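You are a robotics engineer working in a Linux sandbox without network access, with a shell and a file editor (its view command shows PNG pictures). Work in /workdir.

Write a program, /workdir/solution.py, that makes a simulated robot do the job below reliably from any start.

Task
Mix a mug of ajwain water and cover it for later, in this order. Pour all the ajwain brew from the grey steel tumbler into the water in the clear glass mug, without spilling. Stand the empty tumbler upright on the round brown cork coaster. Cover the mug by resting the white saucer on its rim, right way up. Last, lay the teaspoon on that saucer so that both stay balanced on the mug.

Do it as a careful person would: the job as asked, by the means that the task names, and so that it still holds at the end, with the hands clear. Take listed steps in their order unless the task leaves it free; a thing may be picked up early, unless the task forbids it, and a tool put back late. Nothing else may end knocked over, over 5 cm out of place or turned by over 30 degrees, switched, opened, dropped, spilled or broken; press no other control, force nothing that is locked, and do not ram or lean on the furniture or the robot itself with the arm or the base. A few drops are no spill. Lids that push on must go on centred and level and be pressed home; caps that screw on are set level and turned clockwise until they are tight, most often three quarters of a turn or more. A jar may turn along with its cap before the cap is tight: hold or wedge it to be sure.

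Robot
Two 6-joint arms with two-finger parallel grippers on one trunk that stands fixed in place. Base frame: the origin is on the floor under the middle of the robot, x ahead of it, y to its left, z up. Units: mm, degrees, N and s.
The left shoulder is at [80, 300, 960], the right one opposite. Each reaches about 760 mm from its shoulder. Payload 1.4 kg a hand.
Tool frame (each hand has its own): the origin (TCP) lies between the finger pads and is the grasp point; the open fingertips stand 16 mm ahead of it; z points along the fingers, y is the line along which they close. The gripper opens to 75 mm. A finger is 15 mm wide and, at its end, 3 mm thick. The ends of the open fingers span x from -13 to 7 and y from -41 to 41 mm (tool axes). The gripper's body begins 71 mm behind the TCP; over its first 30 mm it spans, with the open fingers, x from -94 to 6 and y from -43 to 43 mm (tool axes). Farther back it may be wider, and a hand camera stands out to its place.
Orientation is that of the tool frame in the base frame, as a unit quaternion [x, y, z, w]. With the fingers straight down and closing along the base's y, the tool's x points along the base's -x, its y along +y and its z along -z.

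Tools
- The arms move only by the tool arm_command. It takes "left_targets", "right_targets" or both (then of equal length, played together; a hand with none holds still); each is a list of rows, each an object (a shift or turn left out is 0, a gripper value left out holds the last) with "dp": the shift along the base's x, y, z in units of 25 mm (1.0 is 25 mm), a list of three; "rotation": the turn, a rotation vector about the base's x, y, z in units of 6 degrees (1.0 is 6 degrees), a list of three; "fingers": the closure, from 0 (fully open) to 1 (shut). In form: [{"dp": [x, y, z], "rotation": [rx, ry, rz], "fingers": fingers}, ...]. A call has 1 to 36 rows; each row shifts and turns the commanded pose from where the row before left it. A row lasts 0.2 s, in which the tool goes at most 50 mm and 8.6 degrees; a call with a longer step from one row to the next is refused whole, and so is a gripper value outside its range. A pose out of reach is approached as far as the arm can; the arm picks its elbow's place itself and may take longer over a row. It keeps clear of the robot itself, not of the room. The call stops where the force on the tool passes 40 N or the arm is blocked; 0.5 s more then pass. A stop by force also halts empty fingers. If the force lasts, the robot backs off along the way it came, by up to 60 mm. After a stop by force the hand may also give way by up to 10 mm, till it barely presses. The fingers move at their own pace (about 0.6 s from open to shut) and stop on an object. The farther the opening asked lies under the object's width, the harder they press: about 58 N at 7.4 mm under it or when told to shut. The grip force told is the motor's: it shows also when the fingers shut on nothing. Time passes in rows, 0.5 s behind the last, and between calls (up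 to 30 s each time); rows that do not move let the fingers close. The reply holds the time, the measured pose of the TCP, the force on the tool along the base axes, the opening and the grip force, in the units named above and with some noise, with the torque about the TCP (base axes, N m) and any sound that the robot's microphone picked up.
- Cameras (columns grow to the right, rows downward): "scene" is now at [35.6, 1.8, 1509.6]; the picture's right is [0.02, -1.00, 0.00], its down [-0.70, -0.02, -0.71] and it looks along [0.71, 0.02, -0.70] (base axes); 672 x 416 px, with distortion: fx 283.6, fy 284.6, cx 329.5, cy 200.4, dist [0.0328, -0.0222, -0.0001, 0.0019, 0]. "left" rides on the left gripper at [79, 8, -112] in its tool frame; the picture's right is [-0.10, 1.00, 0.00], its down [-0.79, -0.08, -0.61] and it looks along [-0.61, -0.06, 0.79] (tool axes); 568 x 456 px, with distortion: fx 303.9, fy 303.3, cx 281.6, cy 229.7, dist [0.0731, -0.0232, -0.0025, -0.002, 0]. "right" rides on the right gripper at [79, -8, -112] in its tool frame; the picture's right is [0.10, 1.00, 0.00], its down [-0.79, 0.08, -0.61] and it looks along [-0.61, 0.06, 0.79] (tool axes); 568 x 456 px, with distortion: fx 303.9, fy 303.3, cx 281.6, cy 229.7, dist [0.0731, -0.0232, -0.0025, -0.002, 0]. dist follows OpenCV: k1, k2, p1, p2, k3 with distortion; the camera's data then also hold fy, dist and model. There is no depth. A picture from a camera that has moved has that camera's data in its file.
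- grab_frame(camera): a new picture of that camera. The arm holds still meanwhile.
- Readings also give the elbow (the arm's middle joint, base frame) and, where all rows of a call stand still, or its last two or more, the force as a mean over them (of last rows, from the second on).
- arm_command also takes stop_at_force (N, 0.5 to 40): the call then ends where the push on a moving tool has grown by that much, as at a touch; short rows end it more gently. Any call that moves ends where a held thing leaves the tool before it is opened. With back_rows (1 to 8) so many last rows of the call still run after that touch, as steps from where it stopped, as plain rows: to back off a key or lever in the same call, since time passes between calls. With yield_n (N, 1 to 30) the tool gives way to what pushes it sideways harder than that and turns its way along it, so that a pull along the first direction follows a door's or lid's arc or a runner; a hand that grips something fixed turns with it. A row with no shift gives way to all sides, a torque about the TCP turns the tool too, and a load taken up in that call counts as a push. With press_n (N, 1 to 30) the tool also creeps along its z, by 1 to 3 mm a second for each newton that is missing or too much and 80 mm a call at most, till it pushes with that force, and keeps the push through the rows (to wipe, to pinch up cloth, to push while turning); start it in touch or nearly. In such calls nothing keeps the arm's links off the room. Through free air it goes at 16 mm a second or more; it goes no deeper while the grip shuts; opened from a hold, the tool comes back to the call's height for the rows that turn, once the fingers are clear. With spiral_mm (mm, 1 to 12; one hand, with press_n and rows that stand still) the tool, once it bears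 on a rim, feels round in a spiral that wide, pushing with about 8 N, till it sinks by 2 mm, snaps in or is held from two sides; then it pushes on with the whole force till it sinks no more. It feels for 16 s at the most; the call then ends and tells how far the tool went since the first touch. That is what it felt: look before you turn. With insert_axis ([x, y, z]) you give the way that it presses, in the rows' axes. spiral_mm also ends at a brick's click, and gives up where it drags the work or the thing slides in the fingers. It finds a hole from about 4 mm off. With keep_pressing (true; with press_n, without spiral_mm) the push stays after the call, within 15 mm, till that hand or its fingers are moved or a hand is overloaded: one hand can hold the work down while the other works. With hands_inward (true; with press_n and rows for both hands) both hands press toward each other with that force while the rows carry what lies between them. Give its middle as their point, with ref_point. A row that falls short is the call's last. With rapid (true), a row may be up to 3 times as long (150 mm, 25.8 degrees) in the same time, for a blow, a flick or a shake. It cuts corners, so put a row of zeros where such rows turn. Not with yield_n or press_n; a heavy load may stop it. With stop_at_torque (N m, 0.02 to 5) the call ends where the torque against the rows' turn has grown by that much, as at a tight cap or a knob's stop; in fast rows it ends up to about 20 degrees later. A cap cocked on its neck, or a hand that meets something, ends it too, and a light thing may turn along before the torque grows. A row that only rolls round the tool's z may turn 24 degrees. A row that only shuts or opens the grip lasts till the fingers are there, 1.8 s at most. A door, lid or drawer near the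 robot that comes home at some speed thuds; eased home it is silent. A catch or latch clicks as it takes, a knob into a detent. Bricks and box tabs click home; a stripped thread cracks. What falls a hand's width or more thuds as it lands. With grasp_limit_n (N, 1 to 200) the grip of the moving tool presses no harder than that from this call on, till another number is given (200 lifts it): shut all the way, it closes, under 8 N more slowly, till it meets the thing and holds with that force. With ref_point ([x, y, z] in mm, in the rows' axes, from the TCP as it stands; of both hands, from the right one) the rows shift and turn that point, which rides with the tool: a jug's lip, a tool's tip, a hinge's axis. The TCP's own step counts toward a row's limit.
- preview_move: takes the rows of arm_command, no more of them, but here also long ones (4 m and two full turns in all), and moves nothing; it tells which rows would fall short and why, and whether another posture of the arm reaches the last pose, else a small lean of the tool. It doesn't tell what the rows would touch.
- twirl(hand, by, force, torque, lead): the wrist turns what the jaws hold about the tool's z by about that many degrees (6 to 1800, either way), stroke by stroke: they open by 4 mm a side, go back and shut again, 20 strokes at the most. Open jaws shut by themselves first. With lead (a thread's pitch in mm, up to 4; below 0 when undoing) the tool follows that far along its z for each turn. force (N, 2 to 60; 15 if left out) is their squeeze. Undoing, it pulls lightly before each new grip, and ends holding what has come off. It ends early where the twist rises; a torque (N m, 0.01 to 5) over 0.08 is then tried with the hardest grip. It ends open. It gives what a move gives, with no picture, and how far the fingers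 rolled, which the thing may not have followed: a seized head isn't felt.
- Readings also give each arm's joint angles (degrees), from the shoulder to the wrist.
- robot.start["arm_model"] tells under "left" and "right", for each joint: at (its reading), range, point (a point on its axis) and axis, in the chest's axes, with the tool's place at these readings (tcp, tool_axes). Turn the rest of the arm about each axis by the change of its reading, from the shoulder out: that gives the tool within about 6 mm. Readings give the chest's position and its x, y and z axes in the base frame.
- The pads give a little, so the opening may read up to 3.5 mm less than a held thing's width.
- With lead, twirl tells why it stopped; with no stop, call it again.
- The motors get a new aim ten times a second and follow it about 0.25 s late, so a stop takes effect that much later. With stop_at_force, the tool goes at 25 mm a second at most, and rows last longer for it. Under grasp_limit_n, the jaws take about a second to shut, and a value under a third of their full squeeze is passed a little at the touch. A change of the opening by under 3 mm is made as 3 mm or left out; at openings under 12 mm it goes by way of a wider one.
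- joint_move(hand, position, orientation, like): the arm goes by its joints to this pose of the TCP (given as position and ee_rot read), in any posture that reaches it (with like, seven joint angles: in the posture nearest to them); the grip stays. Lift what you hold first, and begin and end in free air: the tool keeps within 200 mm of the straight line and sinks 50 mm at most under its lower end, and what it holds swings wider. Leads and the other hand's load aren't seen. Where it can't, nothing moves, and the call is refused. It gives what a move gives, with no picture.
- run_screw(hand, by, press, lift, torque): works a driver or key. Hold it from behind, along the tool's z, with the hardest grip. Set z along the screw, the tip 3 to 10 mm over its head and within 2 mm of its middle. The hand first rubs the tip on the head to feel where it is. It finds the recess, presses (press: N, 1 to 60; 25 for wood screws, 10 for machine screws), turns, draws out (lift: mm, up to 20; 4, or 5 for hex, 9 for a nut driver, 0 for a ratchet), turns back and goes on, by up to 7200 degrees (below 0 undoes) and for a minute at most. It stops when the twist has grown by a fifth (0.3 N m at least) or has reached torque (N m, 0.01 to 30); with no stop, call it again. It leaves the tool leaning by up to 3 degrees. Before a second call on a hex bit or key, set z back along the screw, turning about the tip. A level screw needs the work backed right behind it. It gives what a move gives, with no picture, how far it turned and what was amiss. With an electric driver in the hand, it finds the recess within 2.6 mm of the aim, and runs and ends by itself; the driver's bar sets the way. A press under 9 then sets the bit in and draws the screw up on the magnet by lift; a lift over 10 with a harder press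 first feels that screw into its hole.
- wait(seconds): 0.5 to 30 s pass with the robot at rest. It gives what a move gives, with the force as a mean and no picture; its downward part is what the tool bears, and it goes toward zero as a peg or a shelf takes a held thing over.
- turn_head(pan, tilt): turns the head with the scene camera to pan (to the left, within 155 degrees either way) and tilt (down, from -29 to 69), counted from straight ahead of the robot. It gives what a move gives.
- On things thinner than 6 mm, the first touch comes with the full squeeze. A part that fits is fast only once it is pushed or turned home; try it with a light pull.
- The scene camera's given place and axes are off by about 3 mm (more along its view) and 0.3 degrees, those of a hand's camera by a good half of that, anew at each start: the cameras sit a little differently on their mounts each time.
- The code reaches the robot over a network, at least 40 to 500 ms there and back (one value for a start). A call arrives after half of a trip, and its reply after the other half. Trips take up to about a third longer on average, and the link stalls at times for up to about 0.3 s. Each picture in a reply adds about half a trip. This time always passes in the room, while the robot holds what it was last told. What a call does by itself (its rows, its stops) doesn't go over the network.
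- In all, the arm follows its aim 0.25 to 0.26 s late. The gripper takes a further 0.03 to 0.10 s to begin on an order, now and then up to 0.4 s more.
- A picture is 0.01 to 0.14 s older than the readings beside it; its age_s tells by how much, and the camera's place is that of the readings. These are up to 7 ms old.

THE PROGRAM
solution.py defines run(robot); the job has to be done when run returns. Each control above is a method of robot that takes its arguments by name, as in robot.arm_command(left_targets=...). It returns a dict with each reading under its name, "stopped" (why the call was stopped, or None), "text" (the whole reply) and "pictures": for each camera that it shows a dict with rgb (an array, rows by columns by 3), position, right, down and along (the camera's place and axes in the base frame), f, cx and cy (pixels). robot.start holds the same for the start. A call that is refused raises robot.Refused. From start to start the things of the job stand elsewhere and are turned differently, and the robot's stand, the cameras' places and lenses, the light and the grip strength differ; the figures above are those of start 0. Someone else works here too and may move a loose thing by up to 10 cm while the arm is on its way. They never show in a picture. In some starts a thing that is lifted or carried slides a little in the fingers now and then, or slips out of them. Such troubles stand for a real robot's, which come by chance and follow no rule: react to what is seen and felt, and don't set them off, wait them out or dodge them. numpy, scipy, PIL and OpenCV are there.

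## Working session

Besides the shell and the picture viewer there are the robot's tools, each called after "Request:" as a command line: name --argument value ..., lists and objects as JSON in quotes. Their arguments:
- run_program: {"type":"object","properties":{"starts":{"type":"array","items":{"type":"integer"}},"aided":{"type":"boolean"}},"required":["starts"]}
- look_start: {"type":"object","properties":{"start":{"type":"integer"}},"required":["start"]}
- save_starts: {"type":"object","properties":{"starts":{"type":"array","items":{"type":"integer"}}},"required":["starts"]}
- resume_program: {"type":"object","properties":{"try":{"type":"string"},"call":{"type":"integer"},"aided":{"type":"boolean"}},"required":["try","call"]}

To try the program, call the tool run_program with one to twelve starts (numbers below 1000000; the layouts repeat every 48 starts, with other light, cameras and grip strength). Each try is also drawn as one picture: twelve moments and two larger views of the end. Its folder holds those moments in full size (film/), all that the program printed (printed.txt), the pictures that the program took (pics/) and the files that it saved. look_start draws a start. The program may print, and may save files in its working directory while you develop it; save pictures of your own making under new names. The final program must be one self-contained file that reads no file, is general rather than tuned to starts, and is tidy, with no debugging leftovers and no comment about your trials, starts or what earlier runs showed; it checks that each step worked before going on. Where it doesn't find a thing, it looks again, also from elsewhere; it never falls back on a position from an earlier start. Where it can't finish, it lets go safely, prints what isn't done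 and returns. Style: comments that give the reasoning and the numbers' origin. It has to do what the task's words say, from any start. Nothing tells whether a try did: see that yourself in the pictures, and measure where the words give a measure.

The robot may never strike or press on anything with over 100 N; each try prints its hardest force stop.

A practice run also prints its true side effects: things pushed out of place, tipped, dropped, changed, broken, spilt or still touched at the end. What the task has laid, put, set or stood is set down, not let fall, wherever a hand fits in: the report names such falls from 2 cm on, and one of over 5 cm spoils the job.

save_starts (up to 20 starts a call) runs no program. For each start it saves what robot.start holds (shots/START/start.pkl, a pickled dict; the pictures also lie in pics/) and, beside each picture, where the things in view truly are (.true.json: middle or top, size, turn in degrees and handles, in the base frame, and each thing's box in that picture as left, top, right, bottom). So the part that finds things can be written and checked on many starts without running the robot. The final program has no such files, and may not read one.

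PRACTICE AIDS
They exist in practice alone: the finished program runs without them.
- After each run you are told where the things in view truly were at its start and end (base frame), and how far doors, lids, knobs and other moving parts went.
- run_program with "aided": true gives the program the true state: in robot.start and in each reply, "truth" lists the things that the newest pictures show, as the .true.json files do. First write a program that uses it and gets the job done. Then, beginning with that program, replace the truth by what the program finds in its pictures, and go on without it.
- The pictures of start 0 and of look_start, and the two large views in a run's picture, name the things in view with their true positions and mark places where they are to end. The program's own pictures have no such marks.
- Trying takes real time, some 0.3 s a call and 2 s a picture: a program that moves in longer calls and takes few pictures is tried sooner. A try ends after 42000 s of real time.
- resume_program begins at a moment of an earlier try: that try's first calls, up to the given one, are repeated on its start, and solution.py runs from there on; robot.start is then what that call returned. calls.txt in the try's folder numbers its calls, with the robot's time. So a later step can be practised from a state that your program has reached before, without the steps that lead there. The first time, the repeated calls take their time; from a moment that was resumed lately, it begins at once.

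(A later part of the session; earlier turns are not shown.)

```bash
cd /workdir; cat src/p3.py
```

```text
# ---------------------------------------------------------------- moving an arm

def mesh(*counts):
    """Weights that turn the eight corners of a block into a lattice of points through it."""
    weights = np.ones((1, 1))
    for count in counts:
        share = np.linspace(0, 1, count)
        weights = np.kron(weights, np.column_stack([1 - share, share]))
    return weights


def between(first, last, count):
    """Poses on the straight way from one to another, turning evenly."""
    step = step_of(inverse(first) @ last)
    return first @ nudge(np.linspace(0, 1, count)[:, None] * step)


def strides(poses):
    """The length of each step of a path; a degree counts as 4 mm."""
    steps = step_of(inverse(poses[:-1]) @ poses[1:])
    return np.maximum(length(steps[:, :3]), 4 * length(steps[:, 3:]))


class Arm:
    """Moves one arm to true poses: past its joints' errors and friction, and clear of the things."""

    STICTION = np.array([0.25, 0.7, 0.5, 0.45, 0.25, 0.25])    # how far a joint's aim must lead it
    SOFTNESS = np.array([0.72, 0.72, 0.72, 5.7, 5.7, 5.7])     # degrees that a joint gives per N m
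    LATTICE = mesh(4, 4, 3)
    # The saucer's thin rim would pass between the lattice's points, and on the mug a touch knocks it off.
    KEEP_OUT = {"saucer": [(0, 85, -15, 20)]}

    def __init__(self, robot, world, hand):
        self.robot, self.world, self.hand = robot, world, hand
        self.chain = world.chain[hand]
        self.command = None                          # rows are steps from this pose
        self.bearing = np.zeros(6)                   # the part of its lead that holds up the load
        self.headroom = -2.0                         # least gap to the worktop: the blocks are a little large
        self.sync()

    @property
    def posture(self):
        return self.world.posture[self.hand]

    @property
    def pose(self):
        return self.world.tool(self.hand)

    @property
    def opening(self):
        return self.world.opening[self.hand]

    @property
    def held(self):
        return next((name for name, holder in self.world.holder.items() if holder == self.hand), None)

    def heading(self, pose):
        """The direction from the shoulder to a pose."""
        return bearing(place(pose) - self.chain.base)

    def solve(self, poses):
        return self.chain.true_posture(poses, self.world.part(self.hand), self.world.load[self.hand])

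    def poses(self, postures):
        return self.chain.true_pose(postures, self.world.part(self.hand), self.world.load[self.hand])

    def droop(self, posture):
        """How far the held thing's weight pulls the joints from their aim."""
        if not self.held:
            return np.zeros(6)
        frames = np.array(self.chain.frames(posture))
        middle = place(frames[6] @ self.world.grip(self.held) @ shift(0, 0, 0.4 * HEIGHT[self.held]))
        axes = frames[range(6), :3, [2, 1, 1, 1, 2, 0]]
        torques = np.cross(middle - place(frames[:6]), [0, 0, -self.world.load[self.hand] / 1000])
        return self.SOFTNESS * (torques * axes).sum(1)

    def lead(self):
        """How far the joints' aim lies beyond them, other than for the load."""
        return self.chain.solve(self.command)[0] - self.posture - self.bearing

    def sync(self):
        """A move on the spot, which makes the robot agree on the commanded pose."""
        self.command = self.chain.frames(self.posture + self.bearing)[-1]
        with contextlib.suppress(self.robot.Refused):
            self.world.read(self.robot.joint_move(
                hand=self.hand, position=place(self.command).tolist(), like=self.world.joints[self.hand],
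                orientation=Rotation.from_matrix(self.command[:3, :3]).as_quat().tolist()))

    def check_aim(self):
        """In free air, a lead beyond what friction explains means that the robot holds another aim."""
        if not self.held and np.abs(self.lead()).max() > 2.5:
            self.sync()

    def send(self, rows, **options):
        try:
            reply = self.robot.arm_command(**{self.hand + "_targets": rows}, **options)
        except self.robot.Refused as refusal:
            self.sync()
            raise Trouble(f"the {self.hand} arm refused a move ({refusal})") from None
        self.world.read(reply)
        if reply["stopped"]:                         # the rest of the rows was not played
            self.bearing = np.zeros(6)
            self.sync()
        name = self.held
        shut = name == "tumbler" and self.opening < LEAST_WIDTH[name]
        if shut or name and "left the tool" in (reply["stopped"] or ""):
            self.world.release(name)
            raise Trouble(f"the {name} slipped out of the fingers")
        if reply["stopped"]:
            raise Trouble(f"the {self.hand} arm was stopped ({reply['stopped']})")

    def fingers(self, opening, **options):
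        self.send([{"fingers": max(1 - opening / OPEN, 0)}] * 2, **options)

    def follow(self, path, pace):
        """Runs along postures at up to pace mm a row, easing in and out. A joint sticks until its aim
        leads it by a certain angle, so that lead is added in the direction in which it is to go."""
        path = np.vstack([self.posture, np.clip(path, self.chain.low, self.chain.high)])
        swings = 3 * np.abs(np.diff(path, axis=0)).max(1)            # a nearly straight arm folds fast, and overshoots
        along = np.r_[0, np.cumsum(np.maximum(strides(self.chain.frames(path)[-1]), swings) + 1e-6)]
        calls = int(along[-1] / (20 * pace)) + 1
        for start, end in itertools.pairwise(np.linspace(0, along[-1], calls + 1)):
            count = int(1.6 * (end - start) / pace) + 2
            stations = start + (end - start) * (1 - np.cos(np.linspace(0, np.pi, count + 1))) / 2
            postures = np.column_stack([np.interp(stations, along, joint) for joint in path.T])
            # The robot's aim wanders by a millimetre, which is degrees to a nearly straight elbow. So a lead beyond
            # what friction explains is not taken back on a turn, but fades within a few seconds as the aim does.
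            lead = np.clip(self.lead(), -self.STICTION, self.STICTION)
            wander, rows = self.lead() - lead, []
            for before, posture in itertools.pairwise(postures):
                lead += 4 * self.STICTION * (posture - before)       # reversed over half a degree
                lead, wander = np.clip(lead, -self.STICTION, self.STICTION), 0.92 * wander
                self.bearing = -self.droop(posture)
                step = step_of(inverse(self.command) @ self.chain.frames(posture + lead + wander + self.bearing)[-1])
                step /= max(1, length(step[:3]) / 48, length(step[3:]) / 8.4)    # a row's limits; the next catches up
                dp, rotation = step.reshape(2, 3) @ self.command[:3, :3].T
                rows.append({"dp": (dp / 25).tolist(), "rotation": (rotation / 6).tolist()})
                self.command = self.command @ nudge(step)
            self.send(rows + [{"dp": [0, 0, 0]}])

    def line(self, pose, pace=8):
        self.follow(self.solve(between(self.pose, pose, 12))[0][1:], pace)

    def settle(self, pose, within, leeway=0):
        """Works off what friction has left of the way to a pose, as far as the joints' limits allow. The tool
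        may stay above or below it by the leeway."""
        exact, height = np.clip(self.solve(pose)[0], self.chain.low, self.chain.high), place(pose)[2]
        for _ in range(5):
            goal = self.swung(exact, np.clip(place(self.pose)[2], height - leeway, height + leeway))
            if strides(self.poses(np.stack([self.posture, goal])))[0] < within:
                break
            self.follow(goal, 8)

    def swung(self, posture, height):
        """The posture in which the shoulder alone has taken the tool to this height. The tool works about
        level with the shoulder, so it moves nearly upright."""
        tool = place(self.poses(posture))
        return posture + np.degrees((tool[2] - height) / length((tool - self.chain.base)[:2])) * np.eye(6)[1]

    def lower(self, height):
        """Brings the tool down by the shoulder alone. On a straight way the elbow may have to turn back,
        and then it overshoots by up to a centimetre."""
        if place(self.pose)[2] > height + 1.5:
            self.follow(self.swung(self.posture, height), 4)

    # ------------------------------------------------------------ keeping clear

    def other_arm(self):
        """Points that fill the other arm and what it holds, ready for asking distances."""
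        world, hand = self.world, "right" if self.hand == "left" else "left"
        points = [(mesh(6, 4, 4) @ world.body(hand, world.posture[hand], world.opening[hand])).reshape(-1, 3)]
        points += [carry(world.pose(name), hull(name)) for name in world.anchor if world.holder[name] == hand]
        return KDTree(np.vstack(points))

    def gaps(self, postures, other_arm=None, opening=None, grip=None, skip=()):
        """For each posture, how far the arm with what it holds is from the worktop (first), from where
        the mug's handle may be (second), and from each thing and the other arm."""
        world = self.world
        corners = world.body(self.hand, postures, self.opening if opening is None else opening)
        points = (self.LATTICE @ corners).reshape(len(postures), -1, 3)
        name, in_hand = grip or (self.held, self.held and world.grip(self.held))
        if name and name not in skip:
            points = np.concatenate([points, carry(self.poses(postures) @ in_hand, hull(name))], 1)
        far = np.full(points.shape[:2], 100.0)
        short = np.minimum(world.edge - 25 - points[..., 0], points[..., 2] - COUNTER + 50)    # over the doors' handles
        gaps = [np.maximum(points[..., 2] - COUNTER, short),
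                world.gap("mug", points, [(0, 70, 0, 78)]) if "mug" in world.anchor else far,
                other_arm.query(points[:, ::5], distance_upper_bound=150)[0] - 50 if other_arm else far]
        gaps += [world.gap(other, points, self.KEEP_OUT.get(other)) for other in world.anchor
                 if other not in (name, *skip)]
        return np.stack([gap.min(1) for gap in gaps], 1)

    def travel(self, pose, pace=30):
        """Goes to a pose, if need be by way of points above and behind both ends."""
        ends = np.stack([self.pose, pose])
        goal, slack = self.solve(pose)
        if slack < -3:
            raise Trouble(f"the {self.hand} arm does not reach that far")
        other_arm = self.other_arm()
        end_gaps = self.gaps(np.stack([self.posture, goal]), other_arm)

        def leg(corners, margin, nearest):
            """The postures on the way along some poses, or None if it is not clear."""
            counts = (strides(np.stack(corners)) / 15).astype(int) + 2
            poses = np.vstack([between(*pair, count) for pair, count in zip(itertools.pairwise(corners), counts)])
            postures, slack = self.solve(poses)
            if not self.held:                        # only what is held must stay level
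                postures, slack = np.linspace(postures[0], postures[-1], len(poses)), slack[[0, -1]]
            if slack.min() < -4 or place(poses)[:, 0].min() < nearest:
                return None
            # Close to its ends a way may be as tight as they are.
            away = length(place(self.poses(postures))[:, None] - place(ends))
            need = np.minimum(margin, (end_gaps + 0.01 * margin * away[..., None] - 2).min(1))
            return postures if (self.gaps(postures, other_arm) > need).all() else None

        def detour(pair):
            return strides(np.vstack([pair[0][0], pair[1][0][::-1]])).sum()

        steps = [shift([0, -back], 0, [0, up]) for back in (0, 25, 50, 110, 200) for up in (0, 40, 90, 140, 190)]
        # What is carried stays well over the worktop if it can, so that it would not fall to the floor.
        inside = min(*place(ends)[:, 0], self.world.edge + 150)
        demands = [(25, inside - 35), (12, inside - 35)] if self.held else []
        if self.held == "teaspoon":                  # it lies near the edge: round the saucer rather by the side
            demands = [(25, inside - 10), (12, inside - 10), *demands]
            steps += [shift([0, -back, -back], [0, side, side], [0, 0, up])
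                      for back in (0, 25) for side in (45, -45, 90, -90) for up in (90, 140)]
        for demand in demands + [(25, -np.inf), (12, -np.inf), (3, -np.inf)]:
            ways = []
            for end in ends:
                exits = [turn("z", self.heading(end)) @ step @ turn("z", -self.heading(end)) @ end for step in steps]
                ways.append([(way, postures) for way in exits if (postures := leg(way, *demand)) is not None])
            for (first, out), (last, back_in) in sorted(itertools.product(*ways), key=detour):
                across = leg([first[-1], last[-1]], *demand)
                if across is not None:
                    self.check_aim()
                    self.follow(np.vstack([out, across, back_in[::-1]]), pace)
                    return self.check_aim()
        raise Trouble(f"no free way for the {self.hand} arm")

    def best(self, poses, cost, room=30, extra=None, **how):
        """The cheapest of many sequences of poses that the arm can follow clear of the things: its cost
        (infinite if there is none) and index. Too little room, or a joint near its limit, adds to the cost."""
        postures, slack = self.solve(poses)
        slack = slack.min(1)
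        cost = np.where(slack > 0.3, cost + 2 * np.maximum(10 - slack, 0) + 0.1 * np.maximum(40 - slack, 0), np.inf)
        cost += 6 * np.maximum(21 - postures[..., 2].min(1), 0)      # there the elbow's friction can read as 40 N
        winner, lowest = None, np.inf
        for index in np.argsort(cost):
            if cost[index] >= lowest:
                break
            gaps = self.gaps(postures[index], **how)
            total = cost[index] + 3 * max(room - gaps[:, 1:].min(), 0) + 15 * max(3 - gaps[:, 1].min(), 0)
            total += extra(poses[index]) if extra else 0
            if gaps[:, 0].min() > self.headroom and gaps[:, 2:].min() > 0.15 * room and total < lowest:
                winner, lowest = index, total
        return lowest, winner
```

```bash
cd /workdir; sed -n 1,360p src/p4.py
```

```text
# ---------------------------------------------------------------- how things are held and moved

WEIGHT = {"tumbler": 1.4, "saucer": 1.7, "teaspoon": 0.2}
EMPTY_TUMBLER = 0.8
SQUEEZE = {"tumbler": 40, "saucer": 50, "teaspoon": 40}
JAWS = {"tumbler": OPEN, "saucer": 22, "teaspoon": 30}       # opening on the way in and out
FORK = 30                                                    # opening for pushing: two tips keep a thing straight
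LEAST_WIDTH = {"tumbler": 50, "saucer": 0.15, "teaspoon": 2.8}      # the pads give, so thin things read thinner
LIP_WIDTH = 63.5                                             # from here on the fingers also bear on the tumbler's lip
MOST_WIDTH = {"tumbler": 73.5, "saucer": 10, "teaspoon": 14}
# To where the fingers withdraw, and from where they come in, in the tool frame. As far as the arm's reach
# allows, the hand comes to the teaspoon steeper than it grips, so that its camera looks down on it. Where
# the teaspoon lies across the arm, the wrist may not bend that far: then the hand comes in from the side.
WITHDRAW = {"tumbler": shift(-18, 0, -60), "saucer": shift(0, 0, -45), "teaspoon": shift(-25, 0, -40)}
APPROACHES = {name: pose[None] for name, pose in WITHDRAW.items()}
APPROACHES["teaspoon"] = (turn("x", np.array([0.0, 0, 0, 18, -18]))
                          @ shift([-30, -20, -5, -20, -20], 0, [-35, -55, -65, -55, -55])
                          @ turn("y", np.array([22.0, 12, 0, 12, 12])))
# How far a thing may shift and swivel in the fingers, along and about the tool's axes.
IN_HAND = {"tumbler": [3, 1, 3, 1.5, 4, 1.5], "saucer": [3, 1.5, 3, 5, 3, 2], "teaspoon": [0] * 6}
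RELAY = 50                                                   # the cost of setting a thing down for a new grip
CENTRED = {"tumbler": 70, "saucer": 8, "teaspoon": 110}     # how far each may sit from its base's middle
TRIES, ATTEMPTS = 8, 7


def grips(name):
    """Ways to hold a thing: the tool's poses in the thing's frame, each with how poor it is."""
    if name == "tumbler":
        # From the side, the fingertips past its axis and the fingers' upper edges under its lip. A flatter hand
        # reaches farther, but must grip higher to keep its camera off the worktop, and the lip then keeps it
        # from going in as deep. The fourth grip holds by the lip alone, and is only for when nothing else reaches.
        # The last is flat and low, to pour far out: it can only be had where the camera hangs over the worktop's edge.
        beyond, height, pitch = np.array([[7.0, 8, 10, 12, 2], [40, 49, 58, 72, 42], [28, 25, 22, 24, 12]])
        return zip(shift(-beyond, 0, height) @ aim(0, pitch), [0, 30, 90, 280, 50])
    if name == "saucer":
        # By the rim, along its slope, the lower fingertip just over the worktop.
        return zip(shift(-73, 0, 20) @ aim(0, 28, np.array([90.0, -90])), [0, 0])
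    # By the edges of the handle, from behind or from over the bowl, the fingertips on the worktop. Toward
    # the bowl the handle stands higher, and so lies deeper between the pads.
    x, heading, pitch = grid([-45, -25, -5, 10], [0, 180], [39, 50, 70])
    tips = 16 * np.sin(np.radians(pitch)) + 7 * np.cos(np.radians(pitch))
    return zip(shift(x, 0, tips) @ turn("z", heading) @ shift(-6) @ aim(0, pitch),
               np.interp(x, [-45, -25, -5, 10], [35, 10, 0, 5]) + np.abs(pitch - 50) / 5)


def leaning(name, poses, degrees):
    """Poses in which a thing stands on the edge of its foot, tipped toward its x or back."""
    foot = {"tumbler": 26, "saucer": 40, "teaspoon": 60}[name]
    return shift(0, 0, foot * np.abs(np.sin(np.radians(degrees)))) @ poses @ turn("y", degrees)


TILTS = np.array([0.0, 13, 25, 35, 45, 53, 60, 68, 75, 83, 90, 98, 106])


def pouring(height):
    """The tumbler's poses over the mug, as it tips toward x about its lip. The lip sinks and comes in
    as the wall below it swings clear; it stays short of the middle, as the stream runs forward."""
    inward = np.interp(TILTS, [0, 25, 45, 53, 75], [-85, -58, -30, -22, -15])
    over = np.interp(TILTS, [45, 60, 75], [20, 8, 0])
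    return shift(inward, 0, HEIGHT["mug"] + height + over) @ turn("y", TILTS) @ shift(-37, 0, -HEIGHT["tumbler"])


def wetting(poses, grip):
    """The cost of brew running over the lower finger, if the tumbler pours in these poses. The stream falls
    past the finger's whole thickness, so the lip's low point must lie some 25 mm beyond the finger's edge."""
    lips = inverse(grip) @ turn("z", bearing(-poses[..., 2, :2])) @ shift(37, 0, HEIGHT["tumbler"])
    beyond = (place(lips) - [-6, 0, 16]) @ [-0.82, 0, 0.57]      # the edge's tip and its normal: see blocks
    return np.interp(beyond, [5, 21, 27], [300, 30, 0]) * (lean(poses) > 90)


class Job:
    def __init__(self, robot):
        self.robot, self.world = robot, World(robot.start)
        self.arms = {hand: Arm(robot, self.world, hand) for hand in SIDES}
        self.weight = dict(WEIGHT)
        self.hidden = set()                          # things that an arm has kept every camera from seeing
        self.misses = collections.Counter()          # how often each hand has failed with each grip
        self.plain_water = {}                        # the water's colour before the pour, to each hand's camera
        self.pours = self.regrips = 0

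    # ------------------------------------------------------------ looking

    def picture(self, camera):
        return self.world.develop(camera, self.robot.grab_frame(camera=camera)["pictures"][camera])

    def look(self, camera, sought=(), anywhere=False):
        """Takes a picture and follows every known thing in it; tells which were seen. It searches for the
        sought things, and in the wide view of the head for all that are not where they were."""
        world, picture = self.world, self.picture(camera)
        seen = {name: world.check(picture, name) for name in DRUMS if name in world.anchor}
        for name in DRUMS:
            least = 0.8 if anywhere else 0           # once a thing has been missed, a poor fit proves nothing
            missed = name in sought and (seen.get(name) or 0) <= least or camera == "scene" and seen.get(name) == 0
            if missed and not world.holder.get(name):
                seen[name] = world.find(picture, name, anywhere)
        return seen

    def park(self, *arms):
        """Takes empty hands out of the way and out of the head's view."""
        for arm in arms or self.arms.values():
            home = shift(220, 480 * SIDES[arm.hand], 1050) @ aim(48 * SIDES[arm.hand], 75)
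            if not arm.held and length(place(arm.pose) - place(home)) > 40:
                arm.travel(home)

    def other(self, arm):
        return next(other for other in self.arms.values() if other is not arm)

    def search(self, *names):
        """Finds things anywhere: with the head, turned several ways, and then with the hand cameras."""
        missing = list(names)

        def done(camera, anywhere=True):
            seen = self.look(camera, missing, anywhere)
            missing[:] = [name for name in missing if not seen[name]]
            return not missing

        self.park()
        if done("scene", anywhere=False):
            return
        for pan, tilt in ((0, 48), (22, 44), (-22, 44), (0, 62)):
            self.robot.turn_head(pan=pan, tilt=tilt)
            if done("scene"):
                break
        self.robot.turn_head(pan=0, tilt=48)
        for arm in self.arms.values():
            for (out, pitch), heading in itertools.product(((300, 75), (420, 65)), (-10, -45, 15)):
                if missing and not arm.held:         # from high enough to pass over whatever is not yet found
                    arm.travel(shift(*arm.chain.base) @ turn("z", heading * SIDES[arm.hand])
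                               @ shift(out, 0, 110) @ aim(0, pitch))
                    done(arm.hand)
            self.park(arm)
        if missing:
            raise Trouble("cannot find the " + " and the ".join(missing))

    def in_place(self, name, arm):
        """Looks for a thing that the arm is about to work on. Tells whether it still is where it was."""
        marks = [[x, 0, 0] for x, *_ in DRUMS[name]]     # on its axis, or all along the teaspoon
        before = carry(self.world.pose(name), marks)
        seen = [self.look(camera, [name])[name] for camera in ("scene", arm.hand)]
        if not any(seen):                            # the arm is in the way: the other hand takes a look
            helper = self.other(arm)
            for pitch in (40, 65):
                if not any(seen) and self.view(helper, name, pitch, distance=220):
                    seen.append(self.look(helper.hand, [name])[name])
            self.park(helper)
        if not any(seen) and name in self.hidden:    # it was there all the same when last hidden like this
            self.hidden.remove(name)
            return True
        if not any(seen):
            self.stand_back(arm)
            self.search(name)
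        still = length(carry(self.world.pose(name), marks) - before).max() < (22 if name == "teaspoon" else 8)
        if still and not any(seen):
            self.hidden.add(name)
        return still and any(seen)

    def stand_back(self, arm):
        """Takes a hand up and to its own side, leaning as it does, and if it can still over the worktop."""
        out, up = grid([430, 380, 330, 280], [130, 100, 70])
        poses = shift(*arm.chain.base) @ turn("z", 25 * SIDES[arm.hand]) @ shift(out, 0, up)
        poses = poses @ turn("z", -arm.heading(arm.pose)) @ inverse(at(arm.pose)) @ arm.pose
        index = arm.best(poses[:, None], (430 - out) / 2 + (130 - up) / 3)[1]
        if index is not None:
            arm.travel(poses[index], 20)

    def view(self, arm, name, pitch, roll=0, distance=130):
        """Points the fingers, and so the hand camera, at a thing from some way off, if there is room."""
        world = self.world
        target = at(world.pose(name)) @ shift(0, 0, HEIGHT[name])
        swing, steeper, less, farther = grid([-45, -30, -15, 0, 15, 30, 45], [-25, -15, -8, 0, 10, 20],
                                             [0, 0.5] if roll else [0], [0, 40, 80, 130, 200, 280])
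        poses = target @ aim(arm.heading(target) + swing, pitch + steeper, roll * (1 - less))
        poses = poses @ shift(0, 0, -distance - farther)
        cost = np.abs(swing) / 2 + np.abs(steeper) + 60 * less + farther / 5
        cost[place(poses)[:, 2] < COUNTER + 70] = np.inf
        points, other_arm = carry(world.pose(name), hull(name)[::3]), arm.other_arm()

        def hidden(pose):
            sight = np.linspace(points, place(pose[0] @ world.seat[arm.hand]), 20)[1:]
            blocked = other_arm.query(sight, distance_upper_bound=30)[0] < 20
            for other in set(world.anchor) - {name}:
                blocked |= world.gap(other, sight) < -2
            return 200 * blocked.any(0).mean()

        index = arm.best(poses[:, None], cost, room=60, extra=hidden, other_arm=other_arm)[1]
        if index is not None:
            arm.travel(poses[index])
        return index is not None

    def survey(self):
        """Finds the things; some views of them in different postures then tell each arm's errors."""
        for arm in self.arms.values():               # a hand may begin below the worktop's edge
            if place(arm.pose)[2] < 1000:
                arm.line(shift(0, 0, 1030 - place(arm.pose)[2]) @ arm.pose, 25)
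        self.robot.turn_head(pan=0, tilt=48)
        self.search(*DRUMS)
        for arm in self.arms.values():
            far_first = sorted(("saucer", "coaster", "tumbler", "mug"),
                               key=lambda name: -length(place(self.world.pose(name)) - arm.chain.base))
            for name, pitch, roll in zip(far_first, (35, 45, 45, 60), (0, 70, -70, 0)):
                if self.view(arm, name, pitch, roll) and not self.look(arm.hand)[name]:
                    self.look("scene")
            self.park(arm)
            self.look("scene")
        self.world.find_edge(self.picture("scene"))

    # ------------------------------------------------------------ goals
    # A set of goals is a function of the arm. It gives many sequences of the thing's poses, the cost of
    # each, and how they are to be tested for room.

    def over_mug(self, arm):
        mug = at(self.world.pose("mug"))
        swing, spin, sense, height, raised, short, veer = grid(
            np.arange(-60, 61, 10), [48, 58, 68, 78, 88], [1, -1], [21, 27], [0, 25], [0, 4, 8, 12], [0, 25])
        toward = swing - sense * spin
        # Tipping turns a pitched hand's heading; veering against that keeps it pointing away from the shoulder.
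        headings = toward[:, None] - (sense * veer)[:, None] * np.sin(np.radians(TILTS))
        # The lip must be low while the brew runs: from 40 mm over the rim it splashes out. Before the brew
        # nears the lip and once it is out, the tumbler may be higher, and at first farther short of the mug.
        heights = height[:, None] + raised[:, None] * np.interp(TILTS, [13, 45, 83, 106], [1, 0, 0, 0.4])
        shorts = short[:, None] * np.interp(TILTS, [25, 53], [3.5, 1])
        poses = mug @ turn("z", arm.heading(mug)) @ shift(-shorts) @ turn("z", headings)
        poses = poses @ pouring(heights) @ turn("z", sense * spin)[:, None]
        poses = np.concatenate([poses[:, :1] @ shift(-80), poses], 1)      # from here its camera sees the mug
        cost = 2.5 * (height - 21) + raised / 4 + np.abs(swing) / 6 + short ** 2 / 4 + veer / 10
        cost += np.interp(spin, [48, 65, 78, 88], [9, 2, 0, 20])    # at 90 the lower finger comes closest to the rim
        cost += 25 * np.maximum(-np.cos(np.radians(toward + arm.heading(mug))), 0)     # tipping toward the robot
        cost += 12 * (sense == SIDES[arm.hand])      # from its own side the arm hides less
        return poses, cost, dict(room=10, opening=66)

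    def on_coaster(self, arm):
        coaster = at(self.world.pose("coaster"))
        # At the very end of the arm's reach, the tumbler is put on the near side of the coaster, or slides
        # down the last bit between the opening fingers: that lets the hand lie flatter.
        swing, short, tip, slide = grid(np.arange(-60, 61, 4), np.arange(0, 37, 4), np.arange(-12, 13, 2), [0, 6, 12])
        down = coaster @ turn("z", arm.heading(coaster)) @ shift(-short, 0, 6 + slide) @ turn("z", swing)
        down = leaning("tumbler", down, tip)
        cost = np.abs(swing) / 6 + short * (1 + short / 10) + np.abs(tip) + tip ** 2 / 10 + 3 * slide
        cost += 20 * np.maximum(short - 42 * np.sin(np.radians(tip)) - 36, 0)      # its weight nears the edge
        way = [shift(0, 0, 28 * share) @ down @ shift(-54 * share) for share in (1, 0.5, 0)]   # also the hand's way out
        return np.stack(way, 1), cost, dict(room=20, opening=OPEN, skip=["coaster"])

    def on_mug(self, arm):
        mug = at(self.world.pose("mug"))
        swing = np.arange(-90.0, 91, 5)
        down = mug @ turn("z", arm.heading(mug) + swing) @ shift(0, 0, SEATS["mug"][1])
        way = np.stack([down @ shift(-10, 0, 25), down], 1)
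        return way, np.abs(swing) / 6, dict(room=6, opening=10, skip=["mug", "teaspoon"])

    def on_saucer(self, arm):
        if not self.covered():
            raise Trouble("the saucer is no longer on the mug")
        saucer = at(self.world.pose("saucer"))
        yaw, short, along, tip = grid(np.arange(0, 360, 10), [0, 8, 16], [0, -10, -20, -32, -44],
                                      [-12, -8, -4, 0, 4, 8, 14])
        heading = turn("z", arm.heading(saucer))
        down = heading @ shift(-short) @ turn("z", yaw) @ shift(along) @ turn("y", tip)
        # Down until handle or bowl meets the dish. The other end then has a little way to fall.
        x = np.arange(-72, 70, 4)
        underside = carry(down, place(shift(x, 0, np.interp(x, [-72, -45, 5, 48, 70], [1, 3, 11, 0, 6]))))
        over = underside[..., 2] - np.interp(length(underside[..., :2]), *DISH)
        fall = over[:, x > 25].min(1) - over.min(1) + (over[:, x < 0].min(1) - over.min(1)) / 2
        cost = short / 2 + np.abs(along + 10) / 3 + (length(place(down)) / 4) ** 2 + 1.5 * fall
        down = saucer @ shift(0, 0, 4.5 - over.min(1)) @ down       # just short of it: a push would tip the saucer
        start = saucer @ heading @ shift(-15, 0, 22) @ inverse(saucer @ heading) @ down
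        return np.stack([start, down], 1), cost, dict(room=10, opening=20, skip=["saucer", "mug"])

    def brink(self, name, poses):
        """The cost of leaving a thing in poses near the worktop's edge, which is known to about 10 mm."""
        inside = carry(poses, hull(name))[..., 0].min(-1) - self.world.edge
        return np.where(inside > 10, np.maximum(40 - inside, 0), np.inf)

    def aside(self, name, taker=None, grip=None):
        """Goals on the worktop between the arms, from where the taker can pick the thing with that grip."""
        x, y, yaw, tip = grid(np.arange(self.world.edge + 50, 600, 30), np.arange(-210, 211, 30),
                              np.arange(0, 360, 15), [0, 6, 12, 18, 23])
        down = shift(x, y, COUNTER) @ turn("z", yaw)
        cost = np.abs(x - 500) / 10 + np.abs(y) / 15 + 4 * tip + self.brink(name, down)
        if taker:
            alike = 5 if name == "teaspoon" else 120     # a round thing is the same whichever way it is turned
            picks = [self.plan_pick(taker, name, grip, pose)[0] for pose in down[::alike]]
            cost += np.repeat(np.minimum(picks, 1000), alike)        # where it can't, a later move may still help
        down = leaning(name, down, tip)
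        return lambda arm: (np.stack([shift(0, 0, 25) @ down, down], 1), cost, dict(room=40, opening=JAWS[name]))

    # ------------------------------------------------------------ planning

    def plan_pick(self, arm, name, grip, pose):
        """The cost of taking a thing from a pose with this grip, and the tool's best way in."""
        if name == "teaspoon":                       # only right along it: taken askew, it tips onto its edge
            tools, cost = (at(pose) @ turn("z", bearing(pose[:3, 0])) @ grip)[None], np.zeros(1)
        else:
            swing = np.arange(-90.0, 91, 5)
            tools, cost = pose @ turn("z", arm.heading(pose) - bearing(pose[:3, 0]) + swing) @ grip, np.abs(swing) / 6
        ways = np.vstack([np.stack([tools @ approach, tools], 1) for approach in APPROACHES[name]])
        cost = np.concatenate([cost + 12 * min(rank, 2) for rank in range(len(APPROACHES[name]))])
        cost, index = arm.best(ways, cost, opening=JAWS[name], skip=[name])
        return cost, None if index is None else ways[index]

    def can_take(self, name):
        """Whether either hand can grip a thing where it lies."""
        return any(self.plan_pick(arm, name, grip, self.world.pose(name))[1] is not None
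                   for arm in self.arms.values() for grip, _ in grips(name))

    def plan_goal(self, arm, name, grip, goals):
        """The cost of the best of the goals with this grip, and that goal."""
        poses, costs, how = goals(arm)
        if name == "tumbler":
            costs = costs + wetting(poses[:, -1], grip)
        if arm.held == name:                         # of goals that are alike, it keeps to the one at hand
            away = step_of(inverse(arm.pose) @ poses[:, 0] @ grip)
            costs = costs - np.maximum(60 - length(away[:, :3]) - 4 * length(away[:, 3:]), 0) / 4
        cost, index = arm.best(poses @ grip, costs, grip=(name, inverse(grip)), **how)
        return cost, None if index is None else poses[index]

    def plan_held(self, arm, goals):
        cost, goal = self.plan_goal(arm, arm.held, inverse(self.world.grip(arm.held)), goals)
        return cost, arm, goal

    def plan_stroke(self, ways, cost, touched):
        """The arm that is best for one of these strokes of the empty fingertips, and that stroke's index."""
        (cost, index), arm = min(((arm.best(ways, cost, room=15, opening=FORK, skip=touched), arm)
                                  for arm in self.arms.values()), key=lambda option: option[0][0])
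        return arm, index if cost < 200 else None

    def holds(self, name, goals):
        """Each arm and grip with the cost of taking the thing to the goals with it, the best first."""
        options = [(poor + self.plan_goal(arm, name, grip, goals)[0], arm, grip)
                   for arm in self.arms.values() for grip, poor in grips(name)]
        return sorted(options, key=lambda option: option[0])

    def choose(self, name, holds, later=None):
        """The best of these holds when the cost of getting it, and of a later goal, is counted in."""
        best = np.inf, None, None
        for cost, arm, grip in holds:
            if cost < best[0]:
                cost += self.plan_pick(arm, name, grip, self.world.pose(name))[0]
                cost += 20 * self.misses[arm.hand, grip.tobytes()]
                if later:
                    cost += min(self.plan_goal(arm, name, grip, later)[0], RELAY)
                if cost < best[0]:
                    best = cost, arm, grip
        return best

    def fetch(self, name, goals, later=None):
        """Gets a thing into a hand that can take it to the goals, if need be by setting it down for a
        new grip. Gives that arm and the best goal."""
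        for _ in range(TRIES):
            holder = self.arms.get(self.world.holder[name])
            if holder:
                cost, arm, way = self.plan_held(holder, goals)
                print("fetch", name, cost, 0, False)  # DEV
                if cost < RELAY:
                    return arm, way
            elif name == "teaspoon" and not self.can_take(name):
                self.rake()
                continue
            holds = self.holds(name, goals)
```

```bash
cd /workdir; sed -n 361,720p src/p4.py
```

```text
            ideal = holds[0][0]
            if not holder:
                cost, arm, way = self.choose(name, holds, later)
            relayed = False
            if ideal + RELAY * (2 if later and not holder else 1) < cost:
                aside = self.aside(name, *holds[0][1:])
                relay = self.plan_held(holder, aside) if holder else self.choose(name, self.holds(name, aside))
                relayed = relay[0] + ideal + RELAY < cost
                if relayed:
                    cost, arm, way = relay
            print("fetch", name, cost, ideal, relayed)  # DEV
            if not np.isfinite(cost):
                raise Trouble(f"neither arm can take the {name} to its place")
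            if not holder:
                self.pick(arm, name, way)
            elif not relayed:
                return arm, way
            else:
                self.hover(arm, way)
                if (way := self.confirm(arm, aside)) is not None:
                    self.set_down(arm, way[-1])
        raise Trouble(f"could not get hold of the {name}")

    # ------------------------------------------------------------ handling

    def pick(self, arm, name, grip):
        """Takes a thing. Gives up, with the hand clear, if it has been moved or the grip fails."""
        world = self.world
        self.park(self.other(arm))
        arm.fingers(JAWS[name])
        self.view(arm, name, 60 if name == "teaspoon" else 45, -0.6 * bearing(grip[2, :2] * [-1, 1]))
        if not self.in_place(name, arm):
            return
        way = self.plan_pick(arm, name, grip, world.pose(name))[1]
        if way is None:
            return
        relative = inverse(world.pose(name)) @ way
        arm.travel(way[0])
        if not self.in_place(name, arm):
            return
        approach, tool = world.pose(name) @ relative
        arm.settle(approach, 4)
        arm.line(tool)
        arm.settle(tool, 2)
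        if name == "teaspoon":                       # makes sure that the fingertips are down on the worktop
            arm.line(shift(0, 0, -3) @ tool)
        arm.fingers(0, grasp_limit_n=SQUEEZE[name])
        if name == "tumbler" and lean(tool) > 108:   # a flat hand does not get to its lip
            self.deepen(arm, tool)
        if not LEAST_WIDTH[name] < arm.opening < MOST_WIDTH[name]:
            self.misses[arm.hand, grip.tobytes()] += 1
            return self.let_go(arm, name)
        spot = arm.pose @ inverse(grip)
        world.put(name, spot, IN_HAND[name], arm.hand)
        world.load[arm.hand] = self.weight[name]
        arm.line(shift(0, 0, 30) @ arm.pose)
        if self.check_grip(arm) == 0 and not self.misses[arm.hand, grip.tobytes()]:
            self.misses[arm.hand, grip.tobytes()] += 1       # it does not sit in the fingers as meant
            self.set_down(arm, spot)

    def deepen(self, arm, tool):
        """Takes the tumbler a little deeper until the fingers bear on its lip too: from a shallower grip it
        creeps out. Empty, it needs less of that."""
        for depth in (3, 6, 9):
            if LEAST_WIDTH["tumbler"] < arm.opening < LIP_WIDTH - (2 if self.pours else 0):
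                arm.fingers(OPEN)
                arm.settle(shift(*depth * tool[:2, 2]) @ tool, 2)
                arm.fingers(0)

    def rake(self):
        """A teaspoon that lies crosswise cannot be gripped far out or close before something tall. The
        fingertips then come down beyond it and draw it in. It follows straightest if drawn by its neck."""
        world = self.world
        along, side, swing, pitch, pull = grid([-35, -20, -5, 6], [90, -90], np.arange(-45, 46, 15),
                                               [39, 45, 55, 70], [35, 55, 75])
        beyond = (16 + 18 * np.abs(np.sin(np.radians(swing)))) / np.cos(np.radians(swing))    # both tips clear it
        lanes = shift(along) @ turn("z", side + swing)
        tips = aim(0, pitch) @ shift(-7, 0, -16)
        strokes = np.stack([lanes @ shift(out, 0, up) @ tips
                            for out, up in ((beyond, 30), (beyond, 0), (-pull, 0), (-pull, 30))], 1)
        drawn = lanes @ shift(-pull - 8) @ turn("z", -side) @ shift(-along)       # it ends square to the fingers
        cost = (6 - along) / 2 + np.abs(swing) / 3 + np.abs(pitch - 55) / 3 + np.abs(pull - 55) / 2
        cost += self.brink("teaspoon", world.pose("teaspoon") @ drawn)
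        arm, index = self.plan_stroke(world.pose("teaspoon") @ strokes, cost, ["teaspoon"])
        if index is None:
            raise Trouble("neither hand can get at the teaspoon")
        self.park(self.other(arm))
        arm.fingers(FORK)
        arm.travel(world.pose("teaspoon") @ strokes[index, 0], 20)
        if self.in_place("teaspoon", arm):
            above, *rest = world.pose("teaspoon") @ strokes[index]
            arm.settle(above, 3)
            for pose in rest:
                arm.line(pose, 6)
            world.stand("teaspoon", world.pose("teaspoon") @ drawn[index])
            self.search("teaspoon")

    def check_grip(self, arm):
        """Looks how the held thing sits in the fingers now, and at whatever else is in view. Gives 0 if the
        held thing should show, but does not."""
        picture = self.picture(arm.hand)
        share = self.world.fit_in_hand(picture, arm.held, IN_HAND[arm.held])
        for name in DRUMS:
            if name != arm.held:
                self.world.check(picture, name)
        return share

    def tool_for(self, arm, poses):
        """Where the tool must be for the held thing to have these poses."""
        return poses @ inverse(self.world.grip(arm.held))

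    def hover(self, arm, goal):
        """Carries the held thing to the start of a goal, and looks how it has come through."""
        arm.travel(self.tool_for(arm, goal[0]), 20)
        self.check_grip(arm)

    def confirm(self, arm, goals):
        """Plans afresh with all that is known now. Gives the goal if the hand is close to its start."""
        goal = self.plan_held(arm, goals)[2]
        if goal is not None and strides(np.stack([arm.pose, self.tool_for(arm, goal[0])]))[0] < 45:
            arm.line(self.tool_for(arm, goal[0]))
            return goal

    def bring(self, name, goals, base=None, later=None):
        """Carries a thing to the start of one of the goals, which may be at another thing, its base. Gives
        the arm and that goal."""
        for _ in range(TRIES):
            arm, goal = self.fetch(name, goals, later)
            self.hover(arm, goal)
            if (not base or self.in_place(base, arm)) and (goal := self.confirm(arm, goals)) is not None:
                return arm, goal
        raise Trouble(f"the {name} or its place keeps shifting")

    def put(self, name, goals, base=None):
        arm, goal = self.bring(name, goals, base)
        self.set_down(arm, goal[-1])

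    def renew_grip(self, arm):
        """Between flat pads the round tumbler is only safe while the fingertips are past its axis. If it has
        slid farther out than that, it is set down to be taken afresh. Tells whether it was."""
        tool = inverse(self.world.grip("tumbler"))
        past_axis = place(tool @ shift(0, 0, 16))[:2] @ tool[:2, 2] / length(tool[:2, 2])
        if past_axis > 1 or self.regrips >= 3:       # it may be that no deeper grip reaches
            return False
        self.regrips += 1
        self.put("tumbler", self.aside("tumbler"))
        return True

    def let_go(self, arm, name):
        arm.fingers(JAWS[name])
        start = arm.pose
        if name == "tumbler":                        # its lip is wider than the open fingers: out before up
            arm.line(start @ shift(0, 0, -30))
        arm.line(start @ WITHDRAW[name])

    def set_down(self, arm, pose):
        """Lowers the held thing until it rests, lets go and withdraws."""
        name, tool = arm.held, self.tool_for(arm, pose)
        posture, height = arm.solve(tool)[0], place(tool)[2]
        if name == "teaspoon":                       # a nearly straight arm wavers in height, and could press on it
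            height += np.interp(posture[2], [20, 35], [5, 0])
        above = arm.poses(arm.swung(posture, height + 16))
        arm.line(above)
        arm.settle(above, 3.5, leeway=6)
        arm.lower(height + 6)                        # this step takes up the joint's friction, the next is exact
        arm.lower(height - 2)
        if name == "tumbler":
            self.bottom_out(arm, tool)
        self.world.release(name)
        arm.follow(arm.posture, 4)                   # the arm stops bearing the weight
        self.let_go(arm, name)

    def bottom_out(self, arm, tool):
        """Makes sure that the tumbler is down. Let go from higher up, it would hang in the open fingers
        by its lip. If it is not, the hand camera is likely on the worktop: the next try keeps that higher."""
        for _ in range(2):
            if place(arm.pose)[2] > place(tool)[2] + 4:
                arm.lower(place(tool)[2] - 2)
        if place(arm.pose)[2] > place(tool)[2] + 8:
            arm.headroom += 4
            arm.line(shift(0, 0, 25) @ tool)
            raise Trouble("the tumbler does not come down")

    def clear_hands(self):
        """After a slip or a stop: empty hands open, back out the way they point, and park."""
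        for arm in self.arms.values():
            if not arm.held and place(arm.pose)[0] > 280:
                arm.fingers(max(arm.opening, JAWS["teaspoon"]))
                arm.line(shift(0, 0, 15) @ arm.pose @ shift(0, 0, -55))
        self.park()

    def give_up(self):
        """Stands whatever is still held on a free spot of the worktop, and takes the hands away."""
        for arm in self.arms.values():
            if arm.held:
                goal = self.plan_held(arm, self.aside(arm.held))[2]
                if goal is None:
                    raise Trouble(f"no free spot for the {arm.held}, which the {arm.hand} hand still holds")
                self.hover(arm, goal)
                self.set_down(arm, goal[-1])
        self.clear_hands()

    # ------------------------------------------------------------ the steps

    def pour(self):
        """Tips the tumbler out over the mug, following it in the fingers as it goes."""
        world = self.world
        if not world.holder["tumbler"]:
            self.search("tumbler")
        arm, goal = self.bring("tumbler", self.over_mug, "mug", self.on_coaster)
        if self.renew_grip(arm):
            return self.pour()
        plain_water = self.plain_water.setdefault(arm.hand, world.water_colour(self.picture(arm.hand)))
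        mug = place(world.pose("mug"))

        def move(poses, pace):
            arm.follow(arm.solve(self.tool_for(arm, poses))[0], pace)

        try:
            move(goal[:6], 14)                       # to 45 degrees, where nothing runs yet
            self.look(arm.hand, ["mug"])
            if length(place(world.pose("mug")) - mug) > 15:
                raise Trouble("the mug has been moved")
            for stretch in (goal[6:8], goal[8:11], goal[11:], goal[-1:]):
                self.check_grip(arm)
                world.load[arm.hand] = np.interp(lean(stretch[-1]), [60, 95], [self.weight["tumbler"], EMPTY_TUMBLER])
                move(stretch, 5)
            self.robot.wait(seconds=3)               # the last of it drains
            self.weight["tumbler"] = EMPTY_TUMBLER
            self.pours += lean(world.pose("tumbler")) > 97
        finally:
            if arm.held:                             # back the same way, so that drips still land in the mug
                move(goal[lean(goal) < lean(world.pose("tumbler")) + 1][::-1], 12)
        self.check_grip(arm)
        # The brew tints the water. A tumbler that has been upended over the mug twice is empty anyway.
        tint = length(world.water_colour(self.picture(arm.hand)) - plain_water)
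        if self.pours < (2 if tint < 0.025 else 1):
            raise Trouble("the brew has not been seen to go into the mug")

    def rests_on(self, name, base):
        """Looks where a thing is, with the hands out of the way. Tells whether it sits well on its base."""
        world = self.world
        if name == "teaspoon" and length(world.offset(name, base)) < CENTRED[name]:
            self.search(base)
            if world.dark_share(self.picture("scene")) > 0.02:       # it covers a twentieth of the dish
                return True
        self.search(name)
        return length(world.offset(name, base)) < CENTRED[name] and name != "teaspoon"

    def put_on(self, name, goals, base):
        if self.world.holder[name] or not self.rests_on(name, base):
            self.put(name, goals, base)
            if not self.rests_on(name, base):
                raise Trouble(f"the {name} does not sit well on the {base}")

    def stand_tumbler(self):
        """Stands it on the coaster, and pushes it farther on while its foot overhangs."""
        world = self.world
        if world.holder["tumbler"]:
            self.renew_grip(self.arms[world.holder["tumbler"]])
        self.put_on("tumbler", self.on_coaster, "coaster")
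        for _ in range(3):                           # the foot's radius is 24 mm less than the coaster's
            if length(world.offset("tumbler", "coaster")) > 17 and self.push_tumbler():
                self.put_on("tumbler", self.on_coaster, "coaster")
        if length(world.offset("tumbler", "coaster")) > 44:
            self.put("tumbler", self.on_coaster, "coaster")
            raise Trouble("the tumbler was half off the coaster")

    def push_tumbler(self):
        """Pushes it toward the coaster's middle. The fingertips need not get round it for that, and so reach
        some 30 mm farther; a longer stroke than 25 mm could tip it over. Tells whether an arm reached."""
        world = self.world
        offset = world.offset("tumbler", "coaster")
        swing, height, pitch, push = grid(np.arange(-30, 31, 6), [30, 40, 50, 60], np.arange(12, 31, 2),
                                          [10, 15, 20, 25])
        start = at(world.pose("tumbler")) @ turn("z", bearing(-offset))
        tips = turn("z", swing) @ shift(-26.5, 0, height) @ aim(0, pitch) @ shift(0, 0, -16)
        ways = np.stack([start @ shift(-24) @ tips, start @ shift(push) @ tips], 1)
        cost = np.abs(swing) / 3 + height / 3 + 3 * np.abs(min(length(offset), 25) - push)
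        arm, index = self.plan_stroke(ways, cost, ["tumbler", "coaster"])
        if index is not None:
            arm.fingers(FORK)
            arm.travel(ways[index, 0], 20)
            arm.settle(ways[index, 0], 3)
            arm.line(ways[index, 1], 4)
            arm.line(ways[index, 0])
            world.stand("tumbler", start @ shift(push[index], 0, COUNTER + SEATS["coaster"][1] - place(start)[2]))
        return index is not None

    def covered(self):
        """Whether the saucer was on the mug when last seen."""
        return not self.world.holder["saucer"] and length(self.world.offset("saucer", "mug")) < SEATS["mug"][0]

    def cover_mug(self):
        """The saucer will overhang the mug. If the teaspoon would then be hard to get at, it is moved first,
        unless it is the saucer in its present place that blocks it."""
        world = self.world
        if not world.holder["saucer"] and not self.covered():
            free_now = self.can_take("teaspoon")
            now, world.anchor["saucer"] = world.anchor["saucer"], world.pose("mug") @ shift(0, 0, SEATS["mug"][1])
            holds = self.holds("teaspoon", self.on_saucer)
            hard = self.choose("teaspoon", holds)[0] > holds[0][0] + RELAY
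            move = world.holder["teaspoon"] or hard and (free_now or not self.can_take("teaspoon"))
            aside = move and self.aside("teaspoon", *holds[0][1:])
            world.anchor["saucer"] = now
            if move:
                self.put("teaspoon", aside)
        self.put_on("saucer", self.on_mug, "mug")

    def lay_teaspoon(self):
        """Lays it on the saucer. Should it have got in under the saucer's rim, the mug is uncovered for it."""
        world = self.world
        if (self.covered() and place(world.pose("teaspoon"))[2] < COUNTER + 5 and not world.holder["teaspoon"]
                and length(world.offset("teaspoon", "mug")) < 160 and not self.can_take("teaspoon")):
            self.put("saucer", self.aside("saucer"))
        if not self.covered():
            self.cover_mug()
        self.put_on("teaspoon", self.on_saucer, "saucer")

    def insist(self, step):
        """Carries out a step; after trouble it clears the hands and starts that step afresh."""
        for attempt in range(ATTEMPTS):
            try:
                if attempt:
                    self.clear_hands()
                return step()
            except Trouble as trouble:
                print(f"Trouble: {trouble}.")
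        raise Trouble(f"{ATTEMPTS} attempts have failed")


def run(robot):
    job = Job(robot)
    placing = [("stand the tumbler on the coaster", job.stand_tumbler),
               ("cover the mug with the saucer", job.cover_mug),
               ("lay the teaspoon on the saucer", job.lay_teaspoon)]
    whole = [("find the things", job.survey), ("pour the brew into the mug", job.pour), *placing]
    try:
        for steps in (whole, placing):               # the second round checks that it all still holds
            while steps:
                job.insist(steps[0][1])
                steps.pop(0)
        print("Done.")
    except (Trouble, robot.Refused) as trouble:
        print(f"Cannot go on: {trouble}. Not done or not confirmed: {'; '.join(words for words, _ in steps)}.")
        try:
            job.give_up()
        except (Trouble, robot.Refused) as trouble:
            print(f"The hands are not clear: {trouble}.")
```

Request:
save_starts --starts '[255,303,351,399]'

```text
shots/255: start.pkl, pics/000_scene.true.json, pics/000_right.true.json, pics/000_left.true.json
shots/303: start.pkl, pics/000_scene.true.json, pics/000_right.true.json, pics/000_left.true.json
shots/351: start.pkl, pics/000_scene.true.json, pics/000_right.true.json, pics/000_left.true.json
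shots/399: start.pkl, pics/000_scene.true.json, pics/000_right.true.json, pics/000_left.true.json
```

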